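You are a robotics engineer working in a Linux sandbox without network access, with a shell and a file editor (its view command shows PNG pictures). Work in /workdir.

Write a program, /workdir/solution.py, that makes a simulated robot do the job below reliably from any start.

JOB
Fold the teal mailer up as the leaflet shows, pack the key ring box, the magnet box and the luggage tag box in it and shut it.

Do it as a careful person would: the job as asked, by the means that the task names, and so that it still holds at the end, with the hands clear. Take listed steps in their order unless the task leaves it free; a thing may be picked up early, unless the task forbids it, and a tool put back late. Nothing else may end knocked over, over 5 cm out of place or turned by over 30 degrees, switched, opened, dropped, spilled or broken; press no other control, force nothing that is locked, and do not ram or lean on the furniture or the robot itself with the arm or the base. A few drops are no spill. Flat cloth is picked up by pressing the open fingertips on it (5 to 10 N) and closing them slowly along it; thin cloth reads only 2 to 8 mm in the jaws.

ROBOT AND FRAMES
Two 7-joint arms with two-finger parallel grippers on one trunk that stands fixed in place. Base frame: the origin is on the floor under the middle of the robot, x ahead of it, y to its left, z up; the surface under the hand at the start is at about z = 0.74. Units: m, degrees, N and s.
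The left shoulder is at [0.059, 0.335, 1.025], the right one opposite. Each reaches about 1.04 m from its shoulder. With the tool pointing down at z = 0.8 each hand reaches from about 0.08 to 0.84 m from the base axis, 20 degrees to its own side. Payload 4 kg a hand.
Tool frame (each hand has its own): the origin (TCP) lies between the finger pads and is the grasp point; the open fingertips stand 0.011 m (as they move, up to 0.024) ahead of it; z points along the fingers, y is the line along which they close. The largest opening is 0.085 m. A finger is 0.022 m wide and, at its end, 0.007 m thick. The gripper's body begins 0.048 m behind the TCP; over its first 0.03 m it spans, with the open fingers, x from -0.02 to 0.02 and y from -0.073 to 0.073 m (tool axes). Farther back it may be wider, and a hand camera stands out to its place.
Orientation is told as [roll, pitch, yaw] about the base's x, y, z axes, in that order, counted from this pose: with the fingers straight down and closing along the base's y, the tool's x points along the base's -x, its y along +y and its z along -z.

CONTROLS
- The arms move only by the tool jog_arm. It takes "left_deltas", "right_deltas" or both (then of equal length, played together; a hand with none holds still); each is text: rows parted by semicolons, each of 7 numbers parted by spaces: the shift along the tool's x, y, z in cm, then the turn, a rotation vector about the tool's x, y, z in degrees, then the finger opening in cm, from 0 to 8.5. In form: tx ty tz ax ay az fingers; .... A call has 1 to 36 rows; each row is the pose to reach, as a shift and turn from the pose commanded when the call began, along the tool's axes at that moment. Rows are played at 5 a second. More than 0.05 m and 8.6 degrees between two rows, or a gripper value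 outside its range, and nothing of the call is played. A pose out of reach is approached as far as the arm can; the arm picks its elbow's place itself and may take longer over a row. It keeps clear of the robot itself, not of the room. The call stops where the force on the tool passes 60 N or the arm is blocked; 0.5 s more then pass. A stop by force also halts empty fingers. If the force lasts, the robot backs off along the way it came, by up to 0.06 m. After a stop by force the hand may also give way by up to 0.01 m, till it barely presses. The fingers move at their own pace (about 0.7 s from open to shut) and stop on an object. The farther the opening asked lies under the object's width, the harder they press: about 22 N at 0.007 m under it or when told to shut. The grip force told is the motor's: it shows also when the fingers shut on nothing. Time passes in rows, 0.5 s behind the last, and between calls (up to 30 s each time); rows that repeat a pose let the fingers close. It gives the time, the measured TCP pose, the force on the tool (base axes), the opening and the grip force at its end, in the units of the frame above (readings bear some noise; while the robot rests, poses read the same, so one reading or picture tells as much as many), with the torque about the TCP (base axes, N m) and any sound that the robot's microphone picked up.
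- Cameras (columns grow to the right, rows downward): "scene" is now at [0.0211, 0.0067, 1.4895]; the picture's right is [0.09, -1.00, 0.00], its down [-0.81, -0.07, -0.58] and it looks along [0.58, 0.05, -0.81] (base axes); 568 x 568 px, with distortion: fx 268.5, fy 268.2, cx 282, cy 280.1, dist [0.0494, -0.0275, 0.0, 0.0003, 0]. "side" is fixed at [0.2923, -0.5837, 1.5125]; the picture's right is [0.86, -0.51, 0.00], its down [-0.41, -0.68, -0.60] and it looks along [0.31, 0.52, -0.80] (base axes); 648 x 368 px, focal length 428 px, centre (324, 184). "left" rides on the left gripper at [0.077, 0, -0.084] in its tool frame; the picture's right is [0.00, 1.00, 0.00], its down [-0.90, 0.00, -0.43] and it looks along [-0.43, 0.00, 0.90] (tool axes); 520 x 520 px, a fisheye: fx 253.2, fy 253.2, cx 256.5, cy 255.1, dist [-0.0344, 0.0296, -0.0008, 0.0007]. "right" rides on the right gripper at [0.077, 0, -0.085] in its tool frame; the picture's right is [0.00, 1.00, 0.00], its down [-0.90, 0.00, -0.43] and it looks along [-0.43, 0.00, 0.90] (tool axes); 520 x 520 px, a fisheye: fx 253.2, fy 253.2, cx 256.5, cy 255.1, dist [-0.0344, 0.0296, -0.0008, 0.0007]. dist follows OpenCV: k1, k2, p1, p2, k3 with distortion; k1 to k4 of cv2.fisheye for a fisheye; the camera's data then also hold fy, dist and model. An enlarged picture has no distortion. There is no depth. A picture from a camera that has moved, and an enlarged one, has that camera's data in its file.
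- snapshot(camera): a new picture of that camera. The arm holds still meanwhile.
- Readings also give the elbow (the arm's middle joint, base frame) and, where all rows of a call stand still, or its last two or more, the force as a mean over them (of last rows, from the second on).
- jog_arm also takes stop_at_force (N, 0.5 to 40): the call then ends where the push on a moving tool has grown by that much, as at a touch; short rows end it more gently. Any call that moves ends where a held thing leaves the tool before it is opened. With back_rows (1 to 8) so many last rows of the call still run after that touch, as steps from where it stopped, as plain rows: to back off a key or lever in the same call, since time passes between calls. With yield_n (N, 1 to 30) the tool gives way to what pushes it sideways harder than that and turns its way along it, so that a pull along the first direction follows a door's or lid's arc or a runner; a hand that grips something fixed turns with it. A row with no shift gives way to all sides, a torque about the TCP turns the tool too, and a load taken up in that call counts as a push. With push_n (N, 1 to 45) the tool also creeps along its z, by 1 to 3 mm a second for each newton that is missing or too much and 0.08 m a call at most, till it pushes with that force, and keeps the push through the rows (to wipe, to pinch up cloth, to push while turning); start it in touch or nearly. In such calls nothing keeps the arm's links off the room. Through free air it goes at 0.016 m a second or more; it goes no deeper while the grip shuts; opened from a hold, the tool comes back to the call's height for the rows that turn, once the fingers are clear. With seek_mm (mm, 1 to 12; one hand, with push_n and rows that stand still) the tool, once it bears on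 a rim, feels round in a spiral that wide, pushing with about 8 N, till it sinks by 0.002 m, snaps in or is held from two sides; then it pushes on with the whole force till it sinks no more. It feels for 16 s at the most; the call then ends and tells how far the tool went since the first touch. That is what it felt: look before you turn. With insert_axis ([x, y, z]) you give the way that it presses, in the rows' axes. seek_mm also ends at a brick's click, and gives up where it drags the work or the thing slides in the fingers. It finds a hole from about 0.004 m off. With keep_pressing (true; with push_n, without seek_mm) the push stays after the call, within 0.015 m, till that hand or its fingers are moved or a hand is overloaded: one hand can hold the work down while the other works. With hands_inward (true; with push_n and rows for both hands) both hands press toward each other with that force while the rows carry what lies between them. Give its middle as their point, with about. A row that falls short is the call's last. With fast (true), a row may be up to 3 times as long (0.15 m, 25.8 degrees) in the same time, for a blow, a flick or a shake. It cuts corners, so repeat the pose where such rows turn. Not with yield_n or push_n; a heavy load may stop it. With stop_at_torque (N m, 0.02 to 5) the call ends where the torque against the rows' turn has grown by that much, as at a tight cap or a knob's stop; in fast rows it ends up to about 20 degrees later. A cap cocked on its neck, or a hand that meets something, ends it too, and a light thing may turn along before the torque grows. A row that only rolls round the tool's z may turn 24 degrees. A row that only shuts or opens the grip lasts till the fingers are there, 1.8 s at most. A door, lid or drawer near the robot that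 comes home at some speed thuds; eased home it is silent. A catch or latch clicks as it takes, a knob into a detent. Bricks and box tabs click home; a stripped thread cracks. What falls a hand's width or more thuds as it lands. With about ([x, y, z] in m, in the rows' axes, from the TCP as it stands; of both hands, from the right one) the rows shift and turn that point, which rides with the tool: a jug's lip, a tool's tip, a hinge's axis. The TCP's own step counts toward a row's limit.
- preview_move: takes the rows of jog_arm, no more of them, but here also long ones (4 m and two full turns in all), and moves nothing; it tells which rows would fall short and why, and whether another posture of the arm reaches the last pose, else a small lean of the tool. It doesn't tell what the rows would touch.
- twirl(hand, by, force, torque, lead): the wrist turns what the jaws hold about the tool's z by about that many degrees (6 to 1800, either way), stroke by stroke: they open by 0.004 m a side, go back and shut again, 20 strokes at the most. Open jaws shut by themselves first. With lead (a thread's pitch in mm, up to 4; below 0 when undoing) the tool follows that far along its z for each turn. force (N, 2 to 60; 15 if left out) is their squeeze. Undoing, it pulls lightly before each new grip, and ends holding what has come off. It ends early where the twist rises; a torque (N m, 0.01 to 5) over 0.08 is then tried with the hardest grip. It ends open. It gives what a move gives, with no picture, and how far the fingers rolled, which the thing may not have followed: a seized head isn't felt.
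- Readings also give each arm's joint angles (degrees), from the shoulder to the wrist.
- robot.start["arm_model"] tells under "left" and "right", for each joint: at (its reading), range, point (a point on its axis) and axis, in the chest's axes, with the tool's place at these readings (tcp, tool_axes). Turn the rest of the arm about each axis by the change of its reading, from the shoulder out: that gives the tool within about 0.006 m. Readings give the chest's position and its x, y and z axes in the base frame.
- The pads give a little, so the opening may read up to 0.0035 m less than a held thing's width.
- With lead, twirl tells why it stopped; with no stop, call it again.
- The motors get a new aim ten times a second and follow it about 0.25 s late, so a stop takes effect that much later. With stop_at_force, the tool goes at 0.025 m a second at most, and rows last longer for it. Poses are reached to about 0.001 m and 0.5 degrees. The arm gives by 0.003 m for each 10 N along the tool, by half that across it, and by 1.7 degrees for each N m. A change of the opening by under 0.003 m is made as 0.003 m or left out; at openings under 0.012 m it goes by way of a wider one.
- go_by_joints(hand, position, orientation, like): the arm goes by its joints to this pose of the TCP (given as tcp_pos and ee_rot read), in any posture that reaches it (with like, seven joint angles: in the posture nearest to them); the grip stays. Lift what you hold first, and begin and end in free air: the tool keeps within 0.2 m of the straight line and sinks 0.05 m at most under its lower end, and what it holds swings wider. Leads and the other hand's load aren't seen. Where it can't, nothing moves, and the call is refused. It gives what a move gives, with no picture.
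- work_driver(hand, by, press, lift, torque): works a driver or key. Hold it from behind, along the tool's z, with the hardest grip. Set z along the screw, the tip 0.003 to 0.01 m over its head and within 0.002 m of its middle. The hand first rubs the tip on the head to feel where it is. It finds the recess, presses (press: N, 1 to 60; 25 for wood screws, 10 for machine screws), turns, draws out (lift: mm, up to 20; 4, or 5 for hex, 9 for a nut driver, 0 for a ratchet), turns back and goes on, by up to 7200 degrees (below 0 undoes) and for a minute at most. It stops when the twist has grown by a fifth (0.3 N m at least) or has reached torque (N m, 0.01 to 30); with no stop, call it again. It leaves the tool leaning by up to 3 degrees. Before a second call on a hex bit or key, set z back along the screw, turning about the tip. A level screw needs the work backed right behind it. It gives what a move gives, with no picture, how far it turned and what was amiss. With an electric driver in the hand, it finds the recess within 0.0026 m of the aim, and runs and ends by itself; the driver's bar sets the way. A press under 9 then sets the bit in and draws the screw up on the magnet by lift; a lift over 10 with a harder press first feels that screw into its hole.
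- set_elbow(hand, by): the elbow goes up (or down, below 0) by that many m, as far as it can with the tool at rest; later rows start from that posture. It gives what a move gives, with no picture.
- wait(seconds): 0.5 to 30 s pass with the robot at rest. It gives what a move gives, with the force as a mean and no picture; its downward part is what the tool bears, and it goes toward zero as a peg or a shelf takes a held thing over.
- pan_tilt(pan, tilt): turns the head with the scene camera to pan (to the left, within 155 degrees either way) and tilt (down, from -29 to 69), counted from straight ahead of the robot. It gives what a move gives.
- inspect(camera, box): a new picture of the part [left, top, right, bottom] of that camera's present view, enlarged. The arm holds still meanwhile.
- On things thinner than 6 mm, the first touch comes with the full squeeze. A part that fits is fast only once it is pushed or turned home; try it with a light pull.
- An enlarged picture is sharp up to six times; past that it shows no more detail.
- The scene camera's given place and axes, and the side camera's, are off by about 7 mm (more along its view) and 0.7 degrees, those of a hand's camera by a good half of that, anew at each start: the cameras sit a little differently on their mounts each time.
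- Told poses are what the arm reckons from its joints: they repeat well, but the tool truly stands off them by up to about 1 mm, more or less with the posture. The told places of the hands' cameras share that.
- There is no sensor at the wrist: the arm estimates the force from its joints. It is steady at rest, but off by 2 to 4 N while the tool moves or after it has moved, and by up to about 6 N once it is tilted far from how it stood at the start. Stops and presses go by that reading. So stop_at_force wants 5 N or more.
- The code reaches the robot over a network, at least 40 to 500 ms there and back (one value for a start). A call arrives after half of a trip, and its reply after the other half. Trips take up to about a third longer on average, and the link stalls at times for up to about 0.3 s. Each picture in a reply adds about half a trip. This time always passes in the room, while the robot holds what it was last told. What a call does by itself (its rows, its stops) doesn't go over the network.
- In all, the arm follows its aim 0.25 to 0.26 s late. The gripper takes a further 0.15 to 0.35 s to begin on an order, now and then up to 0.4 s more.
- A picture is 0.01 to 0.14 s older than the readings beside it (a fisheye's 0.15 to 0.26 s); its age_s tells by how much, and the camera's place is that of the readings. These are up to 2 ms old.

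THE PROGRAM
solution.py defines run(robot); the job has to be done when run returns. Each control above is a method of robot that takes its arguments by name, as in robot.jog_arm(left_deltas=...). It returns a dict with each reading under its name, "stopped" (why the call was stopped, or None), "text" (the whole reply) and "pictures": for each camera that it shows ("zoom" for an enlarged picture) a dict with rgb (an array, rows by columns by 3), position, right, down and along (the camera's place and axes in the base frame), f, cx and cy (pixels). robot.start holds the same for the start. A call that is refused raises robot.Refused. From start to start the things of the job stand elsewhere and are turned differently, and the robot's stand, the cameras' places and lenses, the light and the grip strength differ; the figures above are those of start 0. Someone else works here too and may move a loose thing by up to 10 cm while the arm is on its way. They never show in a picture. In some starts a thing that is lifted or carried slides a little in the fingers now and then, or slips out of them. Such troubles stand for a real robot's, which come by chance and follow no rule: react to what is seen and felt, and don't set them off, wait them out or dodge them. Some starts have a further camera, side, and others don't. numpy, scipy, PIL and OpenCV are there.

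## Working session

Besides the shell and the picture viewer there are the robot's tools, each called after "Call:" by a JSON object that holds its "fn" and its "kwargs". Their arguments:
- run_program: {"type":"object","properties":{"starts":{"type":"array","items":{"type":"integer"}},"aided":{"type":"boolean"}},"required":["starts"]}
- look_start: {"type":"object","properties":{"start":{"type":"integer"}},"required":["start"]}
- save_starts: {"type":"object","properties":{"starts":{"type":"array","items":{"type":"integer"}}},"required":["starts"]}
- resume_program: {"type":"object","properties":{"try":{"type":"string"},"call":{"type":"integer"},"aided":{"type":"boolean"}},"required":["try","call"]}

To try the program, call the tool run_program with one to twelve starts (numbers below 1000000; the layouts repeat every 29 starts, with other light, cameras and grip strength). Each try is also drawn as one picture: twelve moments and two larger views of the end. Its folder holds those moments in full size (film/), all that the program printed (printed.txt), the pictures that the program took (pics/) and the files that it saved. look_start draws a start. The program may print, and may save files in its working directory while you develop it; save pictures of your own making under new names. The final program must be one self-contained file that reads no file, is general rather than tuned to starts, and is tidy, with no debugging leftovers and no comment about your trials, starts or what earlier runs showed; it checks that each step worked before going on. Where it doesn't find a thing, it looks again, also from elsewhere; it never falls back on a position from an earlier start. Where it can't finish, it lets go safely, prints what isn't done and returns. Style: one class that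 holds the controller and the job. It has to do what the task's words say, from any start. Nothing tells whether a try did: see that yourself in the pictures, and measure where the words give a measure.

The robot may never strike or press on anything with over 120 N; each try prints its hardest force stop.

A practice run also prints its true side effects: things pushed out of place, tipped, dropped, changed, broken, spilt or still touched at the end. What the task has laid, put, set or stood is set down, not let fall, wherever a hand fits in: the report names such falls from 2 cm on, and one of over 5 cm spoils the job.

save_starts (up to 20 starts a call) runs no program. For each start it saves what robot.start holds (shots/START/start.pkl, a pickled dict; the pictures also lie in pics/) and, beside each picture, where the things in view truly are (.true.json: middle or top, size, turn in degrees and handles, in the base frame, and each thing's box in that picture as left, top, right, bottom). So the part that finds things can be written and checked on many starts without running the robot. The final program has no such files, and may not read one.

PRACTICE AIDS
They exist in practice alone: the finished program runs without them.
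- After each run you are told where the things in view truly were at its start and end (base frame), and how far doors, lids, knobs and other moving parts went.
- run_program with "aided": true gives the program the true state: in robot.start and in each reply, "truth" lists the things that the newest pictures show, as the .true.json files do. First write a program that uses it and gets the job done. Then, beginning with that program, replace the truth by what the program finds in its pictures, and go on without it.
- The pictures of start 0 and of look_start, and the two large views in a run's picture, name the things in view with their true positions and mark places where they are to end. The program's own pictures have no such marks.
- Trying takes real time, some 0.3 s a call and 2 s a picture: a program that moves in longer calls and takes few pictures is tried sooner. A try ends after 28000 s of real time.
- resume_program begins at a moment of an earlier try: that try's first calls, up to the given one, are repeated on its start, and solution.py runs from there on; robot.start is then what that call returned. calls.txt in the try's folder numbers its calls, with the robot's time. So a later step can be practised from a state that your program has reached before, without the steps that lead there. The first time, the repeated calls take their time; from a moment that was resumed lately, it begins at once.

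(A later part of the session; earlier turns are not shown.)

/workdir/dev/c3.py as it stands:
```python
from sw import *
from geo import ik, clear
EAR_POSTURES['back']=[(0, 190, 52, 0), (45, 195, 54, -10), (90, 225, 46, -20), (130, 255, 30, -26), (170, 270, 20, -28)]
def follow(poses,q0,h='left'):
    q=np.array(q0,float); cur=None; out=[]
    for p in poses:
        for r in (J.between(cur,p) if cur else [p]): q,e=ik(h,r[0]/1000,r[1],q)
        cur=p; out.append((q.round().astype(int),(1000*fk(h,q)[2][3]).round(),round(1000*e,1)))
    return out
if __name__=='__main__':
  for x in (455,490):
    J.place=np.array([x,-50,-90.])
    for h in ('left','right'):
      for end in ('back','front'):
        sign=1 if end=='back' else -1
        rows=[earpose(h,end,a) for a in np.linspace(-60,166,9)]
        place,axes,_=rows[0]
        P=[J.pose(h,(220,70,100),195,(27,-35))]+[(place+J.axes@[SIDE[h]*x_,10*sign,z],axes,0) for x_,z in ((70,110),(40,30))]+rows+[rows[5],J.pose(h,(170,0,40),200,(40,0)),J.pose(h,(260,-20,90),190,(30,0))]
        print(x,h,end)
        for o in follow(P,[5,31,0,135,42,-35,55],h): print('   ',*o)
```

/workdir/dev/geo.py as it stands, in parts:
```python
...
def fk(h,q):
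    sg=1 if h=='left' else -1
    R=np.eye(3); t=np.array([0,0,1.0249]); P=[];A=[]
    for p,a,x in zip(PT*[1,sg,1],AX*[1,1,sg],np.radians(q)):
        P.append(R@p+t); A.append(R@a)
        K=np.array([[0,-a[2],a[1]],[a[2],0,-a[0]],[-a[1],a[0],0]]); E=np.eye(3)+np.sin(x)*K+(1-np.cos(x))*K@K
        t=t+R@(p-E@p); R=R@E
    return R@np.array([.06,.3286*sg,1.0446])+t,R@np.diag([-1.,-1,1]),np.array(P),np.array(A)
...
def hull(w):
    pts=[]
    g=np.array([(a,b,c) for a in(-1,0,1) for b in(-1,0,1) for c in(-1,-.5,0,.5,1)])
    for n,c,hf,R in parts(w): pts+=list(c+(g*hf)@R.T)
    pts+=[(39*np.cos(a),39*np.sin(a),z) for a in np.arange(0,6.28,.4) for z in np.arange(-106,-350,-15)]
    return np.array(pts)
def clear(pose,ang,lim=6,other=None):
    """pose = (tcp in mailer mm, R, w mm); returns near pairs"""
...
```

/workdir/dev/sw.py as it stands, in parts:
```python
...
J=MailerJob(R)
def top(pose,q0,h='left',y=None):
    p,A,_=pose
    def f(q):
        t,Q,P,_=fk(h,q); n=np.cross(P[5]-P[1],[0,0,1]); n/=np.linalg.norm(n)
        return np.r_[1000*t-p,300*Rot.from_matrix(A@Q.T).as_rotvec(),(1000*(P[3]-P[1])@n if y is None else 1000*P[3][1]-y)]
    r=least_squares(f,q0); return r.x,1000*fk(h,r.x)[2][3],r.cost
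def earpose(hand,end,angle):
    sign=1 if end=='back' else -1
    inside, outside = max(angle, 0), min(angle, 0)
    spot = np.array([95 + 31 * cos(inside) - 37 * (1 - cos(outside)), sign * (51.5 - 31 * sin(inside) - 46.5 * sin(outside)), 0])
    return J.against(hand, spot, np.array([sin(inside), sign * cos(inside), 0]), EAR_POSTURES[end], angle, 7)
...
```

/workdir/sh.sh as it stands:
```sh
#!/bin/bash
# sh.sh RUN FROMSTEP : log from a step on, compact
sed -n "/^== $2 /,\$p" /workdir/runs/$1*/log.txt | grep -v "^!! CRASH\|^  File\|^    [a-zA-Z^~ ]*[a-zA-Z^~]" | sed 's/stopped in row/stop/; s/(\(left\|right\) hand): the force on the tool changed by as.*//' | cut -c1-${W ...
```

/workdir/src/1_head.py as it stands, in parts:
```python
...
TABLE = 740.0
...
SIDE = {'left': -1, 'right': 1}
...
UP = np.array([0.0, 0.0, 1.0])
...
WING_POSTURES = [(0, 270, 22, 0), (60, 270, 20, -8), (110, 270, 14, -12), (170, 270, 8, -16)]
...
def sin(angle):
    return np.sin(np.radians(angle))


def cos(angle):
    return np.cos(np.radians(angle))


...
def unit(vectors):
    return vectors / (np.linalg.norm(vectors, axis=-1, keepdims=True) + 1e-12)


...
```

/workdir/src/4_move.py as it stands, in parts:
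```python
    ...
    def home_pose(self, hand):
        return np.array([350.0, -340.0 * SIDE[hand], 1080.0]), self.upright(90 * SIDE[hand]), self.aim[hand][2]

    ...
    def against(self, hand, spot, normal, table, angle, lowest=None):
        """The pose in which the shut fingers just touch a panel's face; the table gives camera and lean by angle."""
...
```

```bash
cd /workdir && W=200 ./sh.sh 051_start4 21 | sed -n '6,52p' | grep -v "go_\|jog right"; echo; W=200 ./sh.sh 051_start7 20 | sed -n '2,45p' | grep -v "go_\|jog left"; for d in runs/051_*; do echo $d; grep -B3 -A1 "click$" $d/log.txt | grep -v TROUBLE | cut -c1-75 | awk '{printf "%s | ", $0} END {print ""}' | sed 's/ jog//g; s/tip //g; s/ q \[[^|]*//g; s/  */ /g' | cut -c1-700; done
```

```text
 look 348 x1 [489. -52. -90.] err [1.  0.9 0. ] q 0.99 {} tilt 0 | bw=90 fw=89 lbe=87 lfe=92 low=38 rbe=89 rfe=89 riw=85 row=90 rwt=95
 look 349 x1 [489. -52. -90.] err [1. 1. 0.] q 0.99 {} tilt 0 | bw=90 fw=89 lbe=87 lfe=92 low=38 rbe=89 rfe=89 riw=85 row=90 rwt=95
   350 jog left tip [-283.1   -6.8  148.2] F [-0.4  0.   0.4] w 59.6 q [-33  31 -44 108   2  43 173]  
   351 elbow [ 236.1  453.  1386.9] -> [ 236.9  453.  1386.9]  [ 0.1 -0.   0.2]
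   352 jog left tip [-215.3   -6.    78.5] F [-1.2  1.6 -0.6] w 59.6 q [-24  42 -46 111  20  30 150]  
   353 elbow [ 310.7  446.9 1342.1] -> [ 297.1  390.  1366.9]  [-0.8  0.2 -0.3]
   354 jog left tip [-136.3   -6.5  107.3] F [-1.6 -0.1 -0.9] w 59.6 q [ -5  35 -34 106   4  32 155]  
   355 jog left tip [-84.3  20.1  82.6] F [-0.3  0.5  1.4] w 60.0 q [ 37  32   4 120  12  -4 134]  
   356 jog left tip [-79.8  29.4  62.9] F [-0.7 -1.1  0.6] w 60.0 q [ 54  38  20 125   4 -19 134]  
   361 jog left tip [-84.7  27.2  24.7] F [-0.2 -2.3  1.7] w 31.3 q [ 73  48  37 118  -5  -3 133]  
   362 jog left tip [-92.3  27.8  23.4] F [-1.9 -1.6  7.6] w 21.2 q [ 72  48  36 119  -4  -5 133]  
   363 jog left tip [-93.2  27.7  23.7] F [-0.7 -1.7  6.8] w 18.4 q [ 72  48  36 119  -4  -5 133]  
   364 jog left tip [-94.7  29.   13.9] F [-2.3  2.1 34.2] w 14.7 q [ 72  49  36 118  -4  -5 132]  
   365 jog left tip [-93.5  28.4  13. ] F [-3.   2.2 31.1] w 14.0 q [ 70  48  35 118  -3  -4 133]  
   366 jog left tip [-93.5  28.4  12.7] F [-6.4  3.7 40.6] w 13.6 q [ 70  48  34 118  -3  -4 132]  
   367 jog left tip [-92.3  28.7  12.1] F [-5.7  1.3 35.8] w 12.9 q [ 69  48  34 117  -3  -3 132]  
   368 jog left tip [-91.8  29.6  11.8] F [-4.1  1.5 45.7] w 12.4 q [ 69  48  34 117  -3  -3 132]  
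   369 jog left tip [-90.6  29.6  13. ] F [-2.8  2.  42. ] w 30.4 q [ 69  48  34 118  -3  -4 132]  
   370 jog left tip [-94.8  24.2  79.1] F [ 0.6 -0.6 -1.7] w 30.4 q [ 75  40  41 118   0   5 132]  
   371 jog left tip [-189.3  -39.4  170.3] F [-1.4  0.3 -0.7] w 30.4 q [ 51  26  36 100 -17  59 131]  
   372 jog left tip [-189.2  -40.2  237.2] F [-0.1 -0.7 -1.3] w 30.4 q [ 53  21  38  93 -14  70 128]  
!! TROUBLE 373 roll the left side wall in | the left tab did not click
 look 374 x1 [487. -49. -91.] err [ 1.9  1.4 -0. ] q 0.72 {} tilt 0 | bw=90 fw=89 lbe=90 lfe=90 liw=107 low=90 lwt=70 rbe=89 rfe=89 riw=85 row=90 rwt=95
 look 377 x1 [487. -49. -91.] err [ 1.9  1.3 -0.2] q 0.69 {} tilt 0 | bw=90 fw=89 lbe=90 lfe=90 liw=107 low=90 lwt=70 rbe=89 rfe=89 riw=85 row=90 rwt=95
 look 381 x1 [487.  -49.  -90.9] err [ 1.9  1.4 -0.3] q 0.68 {'lfe': (103, 90), 'low': (36, 90)} tilt 0 | bw=90 fw=89 lbe=90 lfe=90 liw=108 low=90 lwt=70 rbe=89 rfe=89 riw=85 row=90 rwt=95
 look 382 x1 [487.  -49.  -90.9] err [ 1.9  1.6 -0.3] q 0.89 {'lfe': (103, 90), 'low': (90, 90)} tilt 0 | bw=90 fw=89 lbe=90 lfe=90 liw=108 low=90 lwt=70 rbe=89 rfe=89 riw=85 row=90 rwt=95
   383 jog left tip [-284.2   -5.4  148.5] F [-1.   0.5  0.3] w 60.5 q [-33  32 -44 106   3  44 174]  
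   384 elbow [ 241.9  456.2 1382. ] -> [ 242.   455.  1382.9]  [ 0.3 -0.2  0.1]
   385 jog left tip [-216.1   -4.9   79.7] F [-0.2  0.4  0.7] w 60.5 q [-26  44 -50 110  24  33 149]  
   386 elbow [ 315.1  461.  1333.1] -> [ 303.1  411.1 1358.9]  [ 0.1 -0.3 -0.9]
   387 jog left tip [-136.2   -5.7  108.3] F [-0.1  2.4 -0.4] w 60.5 q [ -9  37 -40 106  11  34 151]  
   388 jog left tip [-85.1  21.   83.7] F [ 0.1 -0.3 -1.5] w 60.5 q [ 34  32   2 121  20  -4 128]  
   389 jog left tip [-79.6  31.1  64.7] F [ 1.4  0.  -0.4] w 60.5 q [ 53  38  22 125  11 -19 130]  

 look 373 x1 [490. -51. -90.] err [ 1.4 -0.2  0.5] q 0.98 {} tilt 0 | bw=92 fw=91 lbe=89 lfe=92 low=38 rbe=88 rfe=90 row=38
 look 374 x1 [490. -51. -90.] err [ 1.4 -0.1  0.6] q 0.97 {} tilt 0 | bw=92 fw=91 lbe=89 lfe=92 low=38 rbe=88 rfe=90 row=38
   375 jog right tip [135.8  -5.3 109.2] F [-0.1 -2.2 -0.8] w 60.5 q [-34  45 -61 109  31  40 143]  
   376 jog right tip [79.4 30.7 65.1] F [-0.3 -1.2  0.9] w 60.8 q [ 40  36  23 134  26 -30 128]  
   381 jog right tip [92.1 29.4 25.1] F [-0.9  2.2  7.7] w 18.9 q [ 59  44  36 131  12 -20 130]  
   382 jog right tip [92.5 29.3 25.1] F [-0.4  1.9  8.1] w 17.9 q [ 59  45  36 131  12 -20 130]  
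   383 jog right tip [93.9 30.4 14.3] F [-6.1 -2.3 31.2] w 15.2 q [ 59  47  36 131  11 -22 129]  
   384 jog right tip [93.7 29.7 13.5] F [-2.4 -1.9 28.8] w 14.4 q [ 58  46  35 130  12 -20 129]  
   385 jog right tip [93.8 29.3 12.9] F [-4.2 -2.5 42.5] w 14.4 q [ 58  46  34 130  13 -19 129]  
   386 jog right tip [93.8 29.4 12.8] F [-2.7 -2.3 43. ] w 13.7 q [ 58  46  34 130  13 -19 129]  
   387 jog right tip [94.3 29.5 12.6] F [-8.  -3.9 41.4] w 12.7 q [ 58  46  34 130  13 -18 129]  
   388 jog right tip [93.6 29.6 13.4] F [-6.6 -2.7 44.3] w 30.0 q [ 58  46  34 130  13 -20 129]  
   389 jog right tip [94.8 26.  83.1] F [ 1.2 -0.8 -1.9] w 30.0 q [ 63  34  40 130  15  -8 130]  
   390 jog right tip [190.  -40.2 170.7] F [-1.7  0.4 -1.2] w 30.0 q [ 27  20  19 105  -8  56 136]  
   391 jog right tip [190.  -40.3 236.6] F [-0.1  0.9 -0.5] w 30.0 q [ 27  16  19  98  -6  68 134]  
!! TROUBLE 392 roll the right side wall in | the right tab did not click
 look 393 x1 [487. -53. -88.] err [ 2.5 -1.3 -0.2] q 0.77 {'rbe': (77, 90), 'row': (37, 90)} tilt 0 | bw=91 fw=91 lbe=89 lfe=92 low=38 rbe=90 rfe=90 riw=106 row=90 rwt=70
 look 396 x1 [487. -53. -88.] err [ 2.4 -0.9 -0.1] q 0.76 {} tilt 0 | bw=91 fw=91 lbe=89 lfe=92 low=36 rbe=90 rfe=90 riw=106 row=90 rwt=70
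 look 400 x1 [488.  -54.  -88.3] err [ 1.5 -0.1  0.2] q 0.74 {'rbe': (76, 90), 'row': (37, 90)} tilt 0 | bw=91 fw=91 lbe=89 lfe=92 low=36 rbe=90 rfe=90 riw=107 row=90 rwt=70
 look 401 x1 [488.  -54.  -88.3] err [ 1.5 -0.1  0.2] q 0.86 {'rbe': (76, 90), 'row': (91, 90)} tilt 0 | bw=91 fw=91 lbe=89 lfe=92 low=36 rbe=90 rfe=90 riw=107 row=90 rwt=70
   402 jog right tip [136.5  -5.5 108.7] F [-0.5 -1.4 -1. ] w 60.1 q [-35  46 -62 108  32  41 144]  
   403 jog right tip [80.1 30.7 64.3] F [-0.8 -1.  -0.4] w 60.1 q [ 36  36  20 135  26 -30 132]  
   408 jog right tip [95.2 28.8 21.3] F [0.7 0.6 0.7] w 12.3 q [ 57  44  34 132   9 -21 134]  
   409 jog right tip [95.4 28.8 21.2] F [ 0.4 -0.4 -0.9] w 9.2 q [ 57  45  34 132   9 -21 134]  
   410 jog right tip [94.8 30.1 13.4] F [-6.5 -3.3 32.3] w 9.6 q [ 58  47  34 132   8 -24 134]  click
   411 jog right tip [93.5 28.2 11.9] F [-5.5 -2.6 29.7] w 29.6 q [ 56  46  33 131  10 -22 134]  
   412 jog right tip [95.1 29.5 88.3] F [ 0.6 -1.1 -1.5] w 29.6 q [ 60  33  37 130  14  -9 135]  
   413 jog right tip [189.  -39.9 169.9] F [-0.8  1.1 -0.5] w 29.6 q [ 27  20  20 104  -8  56 138]  
   414 jog right tip [189.5 -39.6 236.3] F [-0.8 -0.3 -1.1] w 29.6 q [ 27  16  19  97  -6  68 136]  
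runs/051_start0
 329 go_ left [-392. -139.1 315.5] F [ 2.5 -0.9 0.6] w 0.0| 330 right [92.6 28.1 25.2] F [-0.4 5.8 11.2] w 19.4| 331 right [95.7 27.2 23.6] F [-1.8 2.7 9.7] w 9.4| 332 right [95.5 28.9 13.8] F [-2.7 0.4 30.3] w 9.7| 333 right [95.4 26.8 11.7] F [-1.9 1.3 27.6] w 30.2| -- | 358 left [-85. 27.6 25. ] F [ 3.2 -2.8 4.1] w 31.3| 359 left [-91.9 27.4 23.6] F [ 2.8 -4.1 9.9] w 19.4| 360 left [-95. 27. 20.9] F [ 2.6 -2.4 4.3] w 9.4| 361 left [-94.8 27.9 12.9] F [-2.2 2.3 32.5] w 9.7| 362 left [-93.1 26.2 11.6] F [-2. 1. 29.3] w 29.5| 
runs/051_start1
 327 go_ left [-389.5 -136.6 316. ] F [-0.4 1.1 -0.2] w 0.0| 328 right [95.5 29.1 22.7] F [-1.9 2.1 6.9] w 13.1| 329 right [96.4 29.2 22.2] F [-0.6 1.7 3.7] w 9.1| 330 right [96.5 30.2 15.5] F [-3.9 -1.8 27.1] w 9.6| 331 right [95.7 28.5 11.9] F [-4.3 -0.6 26.5] w 30.1| -- | 355 left [-94.2 26.7 23. ] F [-3.3 -1.6 5.9] w 15.7| 356 left [-95.3 27. 22.9] F [-3.5 0.9 6.5] w 9.1| 357 left [-95.4 27.4 22. ] F [-7.7 4.3 31.1] w 9.6| 358 left [-94.8 25.1 11.9] F [-6.4 1.5 12.8] w 10.4| 359 left [-94.4 24.7 10.9] F [-10.3 4.7 39.9] w 10.9| 
runs/051_start10
 313 right [94.5 28.2 21.9] F [-3.4 2.3 6.4] w 10.9| 314 right [94.7 28.2 21.7] F [-3.8 1.9 5.1] w 9.1| 315 right [94.6 28.4 20.7] F [-7.2 -1.4 31.7] w 9.6| 316 right [94.5 25.6 11.6] F [-5.2 2.3 13.5] w 10.4| 317 right [94.2 25.3 10.5] F [-10.9 -0.6 40. ] w 10.4| -- | 344 left [-93.3 27.9 23.3] F [-2.3 -3.5 7.7] w 10.4| 345 left [-95.4 28. 20.1] F [-0.6 -1.3 1.9] w 9.1| 346 left [-95.1 28. 20.9] F [-1.3 -1.6 2.4] w 9.1| 347 left [-94.6 29. 19.6] F [-5.5 2.8 31.7] w 9.1| 348 left [-93.6 26.4 12.7] F [-5.7 -0.1 16.6] w 30.1| 
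runs/051_start3
 331 go_ left [-390.7 -138.6 316. ] F [ 0.9 -2.3 0.3] w 0.0| 332 right [94.9 27.1 22.4] F [ 0.7 -1. 7.6] w 13.1| 333 right [95.2 27. 20.7] F [ 1.3 -0.3 -0.2] w 9.1| 334 right [94.9 28. 14.2] F [-5.5 -3.9 31.4] w 9.6| 335 right [93.5 26. 12.4] F [-3.8 -2.7 26.9] w 30.4| -- | 360 left [-84.1 26.4 25.3] F [ 0.3 -1.3 1.1] w 30.7| 361 left [-89.6 26.7 24.3] F [-1.1 -4.8 7.1] w 19.2| 362 left [-93. 26.9 21.9] F [-1.3 -2.9 3.3] w 9.1| 363 left [-92.9 27.3 20.1] F [-7.6 1.1 30.6] w 9.6| 364 left [-92. 24.2 12.4] F [-6.1 -2.1 17.4] w 30.4| 
runs/051_start4
 332 go_ left [-391.4 -136.6 316.5] F [-0.5 -1.4 -0.5] w 0.0| 333 right [92.5 30. 24.6] F [0.5 3.4 7.7] w 17.9| 334 right [95.2 29.4 23.8] F [-1.5 1.8 7.4] w 9.2| 335 right [95.3 31. 14.7] F [-4.3 -0.1 28.1] w 9.7| 336 right [94.7 29. 12.4] F [-3.6 0.1 25.4] w 30.4| -- | 371 left [-189.3 -39.4 170.3] F [-1.4 0.3 -0.7] w 30.4| 372 left [-189.2 -40.2 237.2] F [-0.1 -0.7 -1.3] w 30.4| 373 go_ left [-391.6 -140.3 315.9] F [ 0.4 -1.5 -1.1] w 30.4| look 374 x1 [487. -49. -91.] err [ 1.9 1.4 -0. ] q 0.72 {} tilt 0 | bw=90 | -- | 395 left [-94.3 28.3 21.8] F [-0.6 -1.5 1. ] w 9.2| 396 left [-94.6 28.1 21.1] F [ 0. -0.9 0.2] w 9.2| 397 left [-95.4 28. 21.2] F [-0.1 -1.3 0.7] w 9.2| 398 left [-95.2 29
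runs/051_start5

runs/051_start7
 390 right [190. -40.2 170.7] F [-1.7 0.4 -1.2] w 30.0| 391 right [190. -40.3 236.6] F [-0.1 0.9 -0.5] w 30.0| 392 go_ right [ 287.4 -144.5 316.3] F [ 0.6 0.3 -1.1] w 30.0| look 393 x1 [487. -53. -88.] err [ 2.5 -1.3 -0.2] q 0.77 {'rbe': (77, 90), | -- | 407 go_ left [-399.1 -125.6 316.4] F [ 0.6 -0.1 -0.8] w 0.0| 408 right [95.2 28.8 21.3] F [0.7 0.6 0.7] w 12.3| 409 right [95.4 28.8 21.2] F [ 0.4 -0.4 -0.9] w 9.2| 410 right [94.8 30.1 13.4] F [-6.5 -3.3 32.3] w 9.6| 411 right [93.5 28.2 11.9] F [-5.5 -2.6 29.7] w 29.6| -- | 434 left [-84.6 27.2 24.8] F [ 0.4 -0.3 1. ] w 31.2| 435 left [-90.9 27.7 24. ] F [ 1.4 -1.7 5.8] w 20.0| 436 left [-94.2 27.9 23.4] F [0.4 0. 6.7] w 9.2| 437 left [-93
runs/051_start9
 327 right [92.7 28. 23.2] F [-4.3 1. 8.4] w 12.0| 328 right [93.7 28.3 22.8] F [-3.7 1.2 7.8] w 9.2| 329 right [93.8 28.4 22.4] F [-9.2 -1.4 31.3] w 9.2| 330 right [93.9 26.4 12.4] F [-5.9 1.2 10.7] w 10.4| 331 right [93.8 26. 11.1] F [-10.6 -2.2 39.2] w 10.4| -- | 367 left [-189.3 -39.5 170.3] F [ 1. -0.4 -0.5] w 30.0| 368 left [-189.4 -39.8 236.8] F [-0.3 0.1 0.1] w 30.0| 369 go_ left [-395.7 -131.2 316. ] F [ 0.4 -0.4 0.5] w 30.0| look 372 x3 [ 457. -228. -107.] err [ 3.3 -0.6 1.3] q 0.90 {} tilt 0 | bw | -- | 451 left [-189.4 -40.2 169.8] F [ 1.1 -1.3 -0.8] w 28.8| 452 left [-189.5 -40.2 236.9] F [ 0.4 -1.4 0. ] w 28.8| 453 go_ left [-390.4 -135.7 315.7] F [1.7 0. 1. ] w 28.8| look 454 
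```

```bash
cd /workdir/dev && cat > c6.py <<'E'
from c3 import *
def roll(hand,b0=1):
    self=J
    def pose(x, z, lean, opening=60, face=6.3, up=0, bow=b0):
        return self.pose(hand, (x, -17 + 36 * bow, z), 270, (lean, -4 - 31 * bow), opening, (11, opening / 2 + face, -up))
    def standing(angle):
        length, up = (119.8, 0) if angle > 70 else (129.8, 10)
        return pose(98.2 + length * cos(angle) + 1.5 * sin(angle), 1.5 + length * sin(angle), 20, face=9, up=up)
    def tipping(angle):
        return pose(98.2 + 54 * cos(angle) + 2 * sin(angle), 64.6 + 54 * sin(angle) - 2 * cos(angle), 20 - (angle - 90) / 18, bow=max(b0,(angle - 90) / 90))
    def hanging(angle):
        x = 91.4 - 50 * cos(angle) - 1.5 * sin(angle)
        return pose(x, 64.6 - 50 * sin(angle) + 1.5 * cos(angle), max(0, 15 - angle / 2), 100.5 - x, 0, bow=1)
    return [pose(250, 160, 20), pose(235, 50, 20, up=10), *[standing(a) for a in range(22, 91, 17)],*[tipping(a) for a in range(90, 181, 30)],*[hanging(a) for a in range(0, 91, 30)]]
if __name__=='__main__':
  for x in (455,490):
   J.place=np.array([x,-50,-90.])
   for h in ('left','right'):
    P=roll(h)
    for q00 in ([15,31,10,135,42,-35,55.],[0,25,0,135,0,10,130.]):
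        q0,e,c=top(P[0],np.array(q00),h,y=-SIDE[h]*(300 if h=='left' else 370))
        O=follow(P,q0,h); Q=np.array([o[0] for o in O]); E=np.array([o[1] for o in O])
        print(x,h,q0.round(),round(c),'elbow y',E[:,1].min(),E[:,1].max(),'q',Q.min(0),Q.max(0),'end',Q[-1], max(o[2] for o in O))
  J.place=np.array([0,0,0.])
  def loc(p): return (p[0]-[0,0,TABLE],p[1],p[2])
  hold=loc(J.pose('left', (26, -8, 3), 270, (10, -6)))
  for p,(a,t) in zip(roll('right'),[(38,0),(38,0),(38,0),(39,0),(56,0),(73,0),(90,0),(90,0),(90,15),(90,30),(90,45)]):
    print(clear(loc(p),{'bw':90,'fw':90,'rbe':90,'rfe':90,'row':a,'rwt':t,'riw':t},14,hold))
E
python3 c6.py
```

```text
455 left [ 18.  16.  25. 141.  70. -30. 108.] 0 elbow y 29.0 340.0 q [ -1  16  -7 120 -44 -45 108] [ 81  46  42 144  70   1 169] end [ 73  46  32 123 -43  -8 169] 0.2
455 left [  18.   16.   25.  141. -111.   30.  289.] 0 elbow y -3.0 300.0 q [  18   16   25  116 -174   30  174] [  79  125  151  144 -111  116  289] end [  78  125  148  118 -117  116  174] 305.1
455 right [-16.  17.  11. 136.  90. -35. 107.] 0 elbow y -405.0 -115.0 q [-16  17 -12 133 -33 -48 107] [ 58  41  23 143  90 -17 171] end [ 50  41  16 136 -28 -25 168] 0.2
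455 right [-16.  17.  11. 136. -90.  35. 287.] 0 elbow y -513.0 -116.0 q [-38  17 -33 133 -90 -34 168] [ 58  44  22 142  31  35 287] end [ 50  40  16 136 -28 -25 168] 0.2
490 left [ 15.  19.  22. 135.  74. -29. 103.] 0 elbow y 29.0 300.0 q [ 15  19  21 115   8 -49 103] [ 74  48  38 138  74   2 130] end [ 73  48  38 119   8  -4 120] 0.1
490 left [  15.   19.   22.  135. -107.   29.  283.] 0 elbow y 9.0 300.0 q [  15   19   22  112 -174   29  174] [  72  125  153  144 -107  116  283] end [  72  125  150  114 -122  116  174] 296.9
490 right [-14.  20.  10. 131.  92. -34. 102.] 0 elbow y -386.0 -87.0 q [-14  20   5 128  -5 -44 102] [ 61  44  33 137  92 -12 145] end [ 56  44  30 131  -3 -19 144] 0.1
490 right [-14.  20.  10. 131. -88.  34. 282.] 0 elbow y -519.0 -118.0 q [-38  20 -31 128 -88 -28 166] [ 55  45  24 136  29  34 282] end [ 47  41  17 131 -25 -21 169] 0.0
{}
{}
{'fol:riw': 4.8, 'cpl:riw': 4.4}
{'pad:riw': 0.6, 'sup:riw': -1.2}
{'pad:riw': 0.9, 'sup:riw': -1.2}
{'pad:rlw': 12.5, 'pad:riw': 1.7, 'sup:riw': -2.5}
{'pad:rlw': 12.0, 'pad:riw': 2.9, 'sup:riw': -0.8}
{'pad:rlw': 12.4, 'pad:riw': 0.9, 'sup:riw': -2.4}
{'pad:l': 12.4, 'pad:rlw': 6.7, 'sup:rlw': 13.6, 'pad:riw': -0.6, 'sup:riw': 0.7}
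{'pad:l': 12.4, 'pad:rlw': 6.9, 'sup:rlw': 13.1, 'pad:riw': -1.7, 'sup:riw': 2.9}
{'pad:l': 12.5, 'pad:rbe': 11.9, 'pad:rlw': 13.4, 'pad:row': 8.7, 'pad:rwt': 10.4, 'pad:riw': -3.4, 'sup:riw': 3.3, 'hand': 7.9}
```

```bash
cd /workdir/dev && cat > c7.py <<'E'
from c3 import *
def roll(hand,b0=1,l0=20):
    self=J
    def pose(x, z, lean, opening=60, face=6.3, up=0, bow=0):
        return self.pose(hand, (x, -17 + 36 * bow, z), 270, (lean, -(b0+(35-b0) * bow)), opening, (11, opening / 2 + face, -up))
    def standing(angle):
        length, up = (119.8, 0) if angle > 70 else (129.8, 10)
        return pose(98.2 + length * cos(angle) + 1.5 * sin(angle), 1.5 + length * sin(angle), 20, face=9, up=up)
    def tipping(angle):
        return pose(98.2 + 54 * cos(angle) + 2 * sin(angle), 64.6 + 54 * sin(angle) - 2 * cos(angle), 20 - (angle - 90) / 18, bow=(angle - 90) / 90)
    def hanging(angle):
        x = 91.4 - 50 * cos(angle) - 1.5 * sin(angle)
        return pose(x, 64.6 - 50 * sin(angle) + 1.5 * cos(angle), max(0, 15 - angle / 2), 100.5 - x, 0, bow=1)
    return [pose(250, 160, 20), pose(235, 50, 20, up=10), *[standing(a) for a in range(22, 91, 17)],*[tipping(a) for a in range(90, 181, 30)],*[hanging(a) for a in range(0, 91, 30)]]
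if __name__=='__main__':
 for b0 in (4,15,25,35):
  for x in (455,490):
   J.place=np.array([x,-50,-90.])
   for h in ('left','right'):
    P=roll(h,b0)
    q0,e,c=top(P[0],np.array([15,25,10,135,70,-35,105.]),h,y=-SIDE[h]*(300 if h=='left' else 370))
    O=follow(P,q0,h); Q=np.array([o[0] for o in O]); E=np.array([o[1] for o in O])
    print(b0,x,h,q0.round(),round(c),'elbow y',E[:,1].min(),E[:,1].max(),'q',Q.min(0),Q.max(0),'end',Q[-1], max(o[2] for o in O))
E
python3 c7.py
```

```text
4 455 left [ 14.  21.  21. 115. 143. -50.  32.] 0 elbow y 144.0 301.0 q [  8  21 -27 114  94 -50  15] [ 42  43  21 129 143  36  52] end [ 41  43 -14 122 105  36  32] 0.2
4 455 right [-13.  22.   7. 112. 151. -53.  38.] 0 elbow y -400.0 -267.0 q [-15  22 -48 112 112 -53  24] [ 14  47   7 139 151  52  51] end [ 12  47 -37 134 120  52  30] 0.1
4 490 left [ 12.  24.  19. 109. 143. -52.  30.] 0 elbow y 139.0 301.0 q [  8  24 -24 108  92 -52  16] [ 43  44  19 124 143  31  47] end [ 42  44  -7 118 103  30  36] 0.0
4 490 right [-11.  26.   7. 106. 151. -55.  36.] 0 elbow y -393.0 -267.0 q [-13  26 -44 106 112 -55  23] [ 14  46   7 133 151  45  47] end [ 12  46 -32 129 120  45  34] 0.2
15 455 left [ 18.  15.  26. 126. 129. -37.  47.] 0 elbow y 157.0 300.0 q [  9  15 -32 118  83 -37  18] [ 38  44  26 133 129  40  91] end [ 37  44 -20 122 104  40  33] 0.1
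15 455 right [-16.  17.   5. 122. 139. -41.  53.] 0 elbow y -437.0 -292.0 q [-25  17 -55 122 105 -41  31] [  8  51   5 139 139  59  84] end [  7  51 -45 134 118  59  34] 0.1
15 490 left [ 15.  19.  22. 120. 131. -39.  44.] 0 elbow y 162.0 313.0 q [  5  19 -30 114  94 -39  23] [ 36  45  22 126 131  37  80] end [ 35  45 -17 117 103  36  38] 0.2
15 490 right [-14.  20.   7. 117. 139. -43.  50.] 0 elbow y -423.0 -297.0 q [-21  20 -51 117 111 -43  35] [  8  50   7 133 139  52  74] end [  6  50 -41 129 118  52  39] 0.2
25 455 left [ 22.  12.  30. 136. 105. -29.  73.] 0 elbow y 19.0 300.0 q [ 14  12   4 120  12 -37  73] [ 81  48  41 142 105   1 125] end [ 79  48  41 123  12  -6 112] 0.2
25 455 right [-20.  14.   6. 132. 119. -34.  77.] 0 elbow y -420.0 -76.0 q [-20  14 -14 132  -7 -34  77] [ 67  43  35 141 119 -12 143] end [ 61  43  31 136  -5 -22 143] 0.1
25 490 left [ 17.  16.  25. 131. 107. -30.  69.] 0 elbow y 23.0 300.0 q [ 16  16   4 115  28 -36  69] [ 74  49  40 136 107   2 115] end [ 74  49  40 119  28  -5 100] 0.2
25 490 right [-16.  18.   7. 127. 119. -35.  73.] 0 elbow y -419.0 -75.0 q [-19  18 -17 127   6 -35  73] [ 63  45  36 135 119 -10 134] end [ 59  45  34 131   7 -19 134] 0.2
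35 455 left [ 22.  13.  30. 147.  67. -31. 113.] 0 elbow y 29.0 409.0 q [-15  13 -29 120 -49 -41 113] [ 82  46  42 147  67   1 174] end [ 73  45  31 123 -47  -9 174] 33.4
35 455 right [-19.  14.  11. 142.  90. -37. 111.] 0 elbow y -519.0 -118.0 q [-40  14 -38 133 -35 -37 111] [ 57  44  22 144  90 -18 174] end [ 50  40  15 136 -29 -26 169] 22.2
35 490 left [ 18.  16.  25. 141.  70. -30. 108.] 0 elbow y 30.0 365.0 q [ -6  16 -13 115 -44 -43 108] [ 76  47  41 144  70   3 172] end [ 69  47  32 119 -42  -6 172] 0.2
35 490 right [-16.  17.  11. 136.  90. -35. 107.] 0 elbow y -405.0 -114.0 q [-16  17 -12 128 -26 -48 107] [ 55  42  25 143  90 -13 168] end [ 49  42  19 131 -23 -21 166] 0.2
```

```bash
cd /workdir/dev && cat > c8.py <<'E'
from c7 import *
from geo import hull
HOME=np.array([-25,2,-25,100,0,80,90.])
def nearest(pose,like,h):
    p,A,_=pose; like=np.array(like,float)
    def f(q):
        t,Q,P,_=fk(h,q); return np.r_[1000*t-p,300*Rot.from_matrix(A@Q.T).as_rotvec(),0.02*(q-like)]
    return least_squares(f,like).x
def path(h,a,b,w=60):
    H=hull(w); pts=[];T=[]
    for t in np.linspace(0,1,21):
        p,R,P,_=fk(h,a+(b-a)*t); pts.append(H@R.T+1000*p); T.append(1000*p)
    pts=np.vstack(pts); T=np.array(T); d=unit(T[-1]-T[0]); off=np.linalg.norm(np.cross(T-T[0],d),axis=1).max()
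    low=pts[pts[:,2]<TABLE+235]
    return 'off %.0f'%off,'min',pts.min(0).round(),'max',pts.max(0).round(),'low |y+50|>',np.abs(low[:,1]+50).min().round() if len(low) else None
if __name__=='__main__':
 for x in (455,490):
  J.place=np.array([x,-50,-90.])
  for h in ('left','right'):
    h0=nearest(J.home_pose(h),HOME,h)
    for name,P,like in (('roll',roll(h,4)[0],[12,24,19,110,143,-52,30]),('ear',J.pose(h,(260,0,140),190,(30,0)),[12,28,19,110,130,-55,-35]),('earold',J.pose(h,(220,70,100),195,(27,-35)),[17,31,18,135,52,-40,45])):
        q=nearest(P,like,h); print(x,h,name,q.round(),(1000*fk(h,q)[2][3]).round(),*path(h,h0,q))
E
python3 c8.py
```

```text
455 left roll [ 12.  21.  19. 115. 143. -49.  31.] [ 208.  304. 1418.] off 322 min [282. 188. 875.] max [ 706.  537. 1426.] low |y+50|> 238.0
455 left ear [  9.  27.  22. 112. 133. -60. -38.] [ 252.  305. 1398.] off 336 min [282. 188. 876.] max [ 727.  530. 1426.] low |y+50|> 248.0
455 left earold [ 17.  31.  18. 138.  52. -42.  45.] [ 273.  272. 1383.] off 167 min [282. 136. 818.] max [ 603.  444. 1426.] low |y+50|> 186.0
455 right roll [ -1.  23.  22. 112. 145. -56.  45.] [ 225. -338. 1412.] off 340 min [ 282. -586.  875.] max [ 705. -241. 1426.] low |y+50|> 240.0
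455 right ear [ -3.  30.  25. 108. 137. -67. -29.] [ 271. -346. 1388.] off 358 min [ 282. -576.  876.] max [ 732. -241. 1426.] low |y+50|> 248.0
455 right earold [  0.  32.  22. 136.  72. -49.  43.] [ 287. -335. 1379.] off 205 min [ 282. -518.  818.] max [ 612. -236. 1426.] low |y+50|> 186.0
490 left roll [ 12.  24.  19. 109. 143. -52.  30.] [ 233.  300. 1407.] off 335 min [282. 187. 875.] max [ 731.  537. 1426.] low |y+50|> 237.0
490 left ear [  9.  31.  22. 105. 133. -62. -40.] [ 275.  303. 1386.] off 350 min [282. 188. 876.] max [ 754.  531. 1426.] low |y+50|> 248.0
490 left earold [ 15.  33.  16. 131.  56. -38.  40.] [ 283.  276. 1377.] off 173 min [282. 136. 818.] max [ 634.  450. 1426.] low |y+50|> 186.0
490 right roll [ -1.  26.  22. 106. 144. -58.  42.] [ 249. -338. 1401.] off 344 min [ 282. -583.  875.] max [ 732. -241. 1426.] low |y+50|> 238.0
490 right ear [ -3.  33.  24. 101. 137. -70. -32.] [ 292. -346. 1376.] off 363 min [ 282. -574.  876.] max [ 759. -241. 1426.] low |y+50|> 248.0
490 right earold [  1.  34.  22. 130.  74. -47.  37.] [ 297. -330. 1372.] off 208 min [ 282. -518.  818.] max [ 644. -236. 1426.] low |y+50|> 186.0
```

```bash
cd /workdir/dev && cat > c9.py <<'E'
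from c8 import *
def rep(name,P,q0,h):
    O=follow(P,q0,h); Q=np.array([o[0] for o in O]); E=np.array([o[1] for o in O])
    print(name,h,'elbow y',E[:,1].min(),E[:,1].max(),'q',Q.min(0),Q.max(0),'end',Q[-1], max(o[2] for o in O)); return Q[-1]
def up(p,z): return (np.r_[p[0][:2],max(p[0][2],TABLE+z)],p[1],p[2])
for x in (455,490):
  J.place=np.array([x,-50,-90.])
  for h in ('left','right'):
    h0=nearest(J.home_pose(h),HOME,h)
    W=J.pose(h,(220,70,100),195,(27,-35)); q0=nearest(W,[17,31,18,135,52,-40,45],h)
    R=roll(h,4); last=R[-1]; X=J.pose(h,(190,-40,170),230,opening=30)
    q=rep('roll',[W]+R+[(last[0]+70*UP,*last[1:]),X,up(X,260)],q0,h); print('    home',*path(h,q,h0))
    for end in ('back','front'):
        sign=1 if end=='back' else -1
        rows=[earpose(h,end,a) for a in np.linspace(-60,166,19)]
        place,axes,_=rows[0]
        P=[W]+[(place+J.axes@[SIDE[h]*x_,10*sign,z],axes,0) for x_,z in ((70,110),(40,30))]+rows+rows[:9:-1]+[J.pose(h,(170,0,40),200,(40,0)),W,up(W,260)]
        q=rep(end,P,q0,h); print('    home',*path(h,q,h0))
    def wp(angle):
        spot = np.array([87 + 34 * cos(angle), 54 - 34 * sin(angle), 116])
        return J.against(h, spot, np.array([sin(angle), cos(angle), 0]), WING_POSTURES, angle)
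    rows=[wp(a) for a in np.linspace(-24,160,16)]
    for cam in (270,240):
        X=J.pose(h,(220,-40,150),cam,(20,0))
        q=rep('wing%d'%cam,[J.home_pose(h),(rows[0][0]+J.axes@[90*SIDE[h],0,40],*rows[0][1:])]+rows+rows[:7:-1]+[X,up(X,260)],h0,h)
E
python3 c9.py; grep -A30 "^== 26 " ../runs/051_start0/log.txt | grep "jog left\|elbow" | cut -c1-150
```

```text
roll left elbow y 143.0 330.0 q [  3  19 -34  96  11 -50  14] [ 42  43  21 138 143  68 101] end [  3  19 -34  96  11  68 101] 0.2
    home off 23 min [282.  51. 981.] max [ 476.  395. 1426.] low |y+50|> None
back left elbow y 110.0 366.0 q [-11   9 -16  92  28 -70 -33] [ 50  59  21 138 117 -21 110] end [-11   9 -16 126 108 -21 -16] 0.1
    home off 225 min [282. 138. 958.] max [ 640.  486. 1426.] low |y+50|> 218.0
front left elbow y 213.0 349.0 q [-12   9 -17 110  44 -44 -49] [ 27  43  18 138 142 -21  54] end [-12   9 -17 126 108 -21 -16] 0.2
    home off 225 min [282. 139. 958.] max [ 640.  486. 1426.] low |y+50|> 218.0
wing270 left elbow y 232.0 417.0 q [-32  -2 -50  91  -7  26  94] [ 29  43 -13 115  19  80 168] end [-32  17 -50 106  -7  58 168] 0.1
wing240 left elbow y 232.0 417.0 q [-27  -2 -40  91 -13  26  94] [ 29  43 -13 115  19  80 165] end [-23  14 -37 106 -13  59 144] 0.1
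roll right elbow y -344.0 -48.0 q [ -2  11  12 104  -7 -57  34] [ 72  46  46 141 143  66 134] end [ 33  11  23 104  -5  66 131] 0.1
    home off 8 min [ 282. -395.  980.] max [ 469. -154. 1426.] low |y+50|> None
back right elbow y -410.0 -172.0 q [-13   9   3  87  36 -82 -28] [ 35  60  22 139 119 -39 118] end [-10   9   7 125 111 -39  -5] 0.2
    home off 256 min [ 282. -540.  962.] max [ 647. -234. 1426.] low |y+50|> 212.0
front right elbow y -366.0 -242.0 q [ -8   9   5 115  70 -58 -36] [ 20  44  26 138 131 -31  46] end [ -7   9  10 125 111 -39  -4] 0.2
    home off 256 min [ 282. -540.  960.] max [ 648. -233. 1426.] low |y+50|> 212.0
wing270 right elbow y -490.0 -302.0 q [-58  -2 -66  92  -1  24  94] [ 11  42 -21 117  20  80 173] end [-58  24 -66 105   2  62 173] 0.1
wing240 right elbow y -479.0 -302.0 q [-44  -2 -45  92 -10  24  94] [ 11  42 -21 117  20  80 173] end [-44  16 -44 106 -10  64 156] 0.1
roll left elbow y 141.0 323.0 q [  5  22 -30  91  12 -52  17] [ 42  44  20 131 143  70 103] end [  5  22 -30  91  12  70 103] 0.1
    home off 24 min [282.  54. 982.] max [ 502.  395. 1426.] low |y+50|> None
back left elbow y 122.0 370.0 q [-10  13 -15  84  34 -72 -38] [ 46  61  19 131 118 -21 106] end [-10  13 -15 121 113 -21 -20] 0.2
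    home off 236 min [282. 140. 955.] max [ 666.  492. 1426.] low |y+50|> 220.0
front left elbow y 206.0 351.0 q [-10  13 -15 103  49 -46 -52] [ 27  45  16 132 144 -21  49] end [-10  13 -15 121 113 -21 -20] 0.2
    home off 236 min [282. 140. 955.] max [ 666.  492. 1426.] low |y+50|> 220.0
wing270 left elbow y 239.0 424.0 q [-29  -2 -49  83  -3  29  94] [ 25  46 -16 109  21  80 165] end [-29  22 -49 100  -3  59 165] 0.1
wing240 left elbow y 239.0 418.0 q [-27  -2 -40  83  -9  29  94] [ 25  46 -16 109  21  80 163] end [-21  19 -37 100  -9  60 141] 0.1
roll right elbow y -337.0 -57.0 q [  0  15   3  98  -4 -60  33] [ 66  47  42 135 142  67 131] end [ 21  15  10  98  -3  67 130] 0.1
    home off 11 min [ 282. -395.  980.] max [ 503. -152. 1426.] low |y+50|> None
back right elbow y -401.0 -181.0 q [-11  13   3  79  43 -84 -32] [ 32  62  22 132 120 -35 113] end [ -7  13   9 120 112 -39  -7] 0.2
    home off 256 min [ 282. -540.  958.] max [ 672. -235. 1426.] low |y+50|> 214.0
front right elbow y -361.0 -234.0 q [ -6  13   7 108  73 -60 -39] [ 21  47  27 132 134 -36  39] end [ -5  13  12 120 111 -40  -6] 0.2
    home off 255 min [ 282. -542.  960.] max [ 673. -238. 1426.] low |y+50|> 217.0
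wing270 right elbow y -485.0 -301.0 q [-49  -2 -57  85  -1  27  94] [ 10  45 -20 111  18  80 174] end [-49  25 -57 100   1  64 174] 0.1
wing240 right elbow y -469.0 -301.0 q [-37  -2 -41  85  -9  27  94] [ 10  45 -20 111  18  80 174] end [-37  20 -38 100  -9  65 154] 0.1
   455 jog left tip [-199.4   81.4  155.7] F [ 2.4 -0.2  0.5] w 0.0 q [-16  43 -40  83   5  56 163]  
   456 jog left tip [-111.1   80.4  117.9] F [ 2.1  0.1 -0.4] w 0.0 q [ -4  47 -36  82   6  50 156]  
   457 jog left tip [-121.8   43.1  117.9] F [ 5.4 -1.1 -0.6] w 0.0 q [ -5  39 -36  97   7  36 153]  
   458 jog left tip [-85.8  16.5 117.5] F [2.7 0.9 0.2] w 0.0 q [ 13  33 -24 102  15  30 136]  
   459 jog left tip [-61.1  26.1 117.9] F [1.4 1.2 1.3] w 0.0 q [ 23  34 -17  98  20  33 128]  
   461 jog left tip [-98.7  19.5 117.4] F [ 2.1 -2.3  1.3] w 0.0 q [  6  34 -28 103  11  30 143]  
   462 jog left tip [-190.8  -21.7  142.1] F [ 3.  -1.5  0.4] w 0.0 q [-19  31 -42 107   3  40 160]  
   463 jog left tip [-218.7  -40.6  151.4] F [ 2.3 -0.1  0.6] w 0.0 q [-28  32 -50 107   6  45 159]  
   464 elbow [ 250.9  439.  1384.1] -> [ 239.   398.1 1400.2]  [-0.  -0.3 -0.3]
   465 jog left tip [-219.4  -41.   238.7] F [ 3.  -0.9 -0.1] w 0.0 q [-29  23 -49  99  -2  60 164]  
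   471 jog left tip [-170.8    0.2  149.5] F [ 2.2 -0.7  1.4] w 60.1 q [-18  36 -32 103 -24  43 100]  
   472 jog left tip [-131.4   -0.2  116.8] F [ 3.  -0.8  1.3] w 60.1 q [-13  40 -32 104 -24  36  98]  
   474 jog left tip [-104.8    0.3   71.8] F [ 2.8 -1.5  1.1] w 60.1 q [ -9  46 -32 104 -24  28  98]  
   475 jog left tip [-105.     0.5   60.2] F [2.2 1.2 1.6] w 60.1 q [-10  48 -33 105 -24  26 100] stopped in row 9 (left hand): the force on the tool 
   476 jog left tip [-104.5    1.1   59.1] F [ 0.2  2.5 23.9] w 62.6 q [-11  48 -33 105 -24  26 100]  
```

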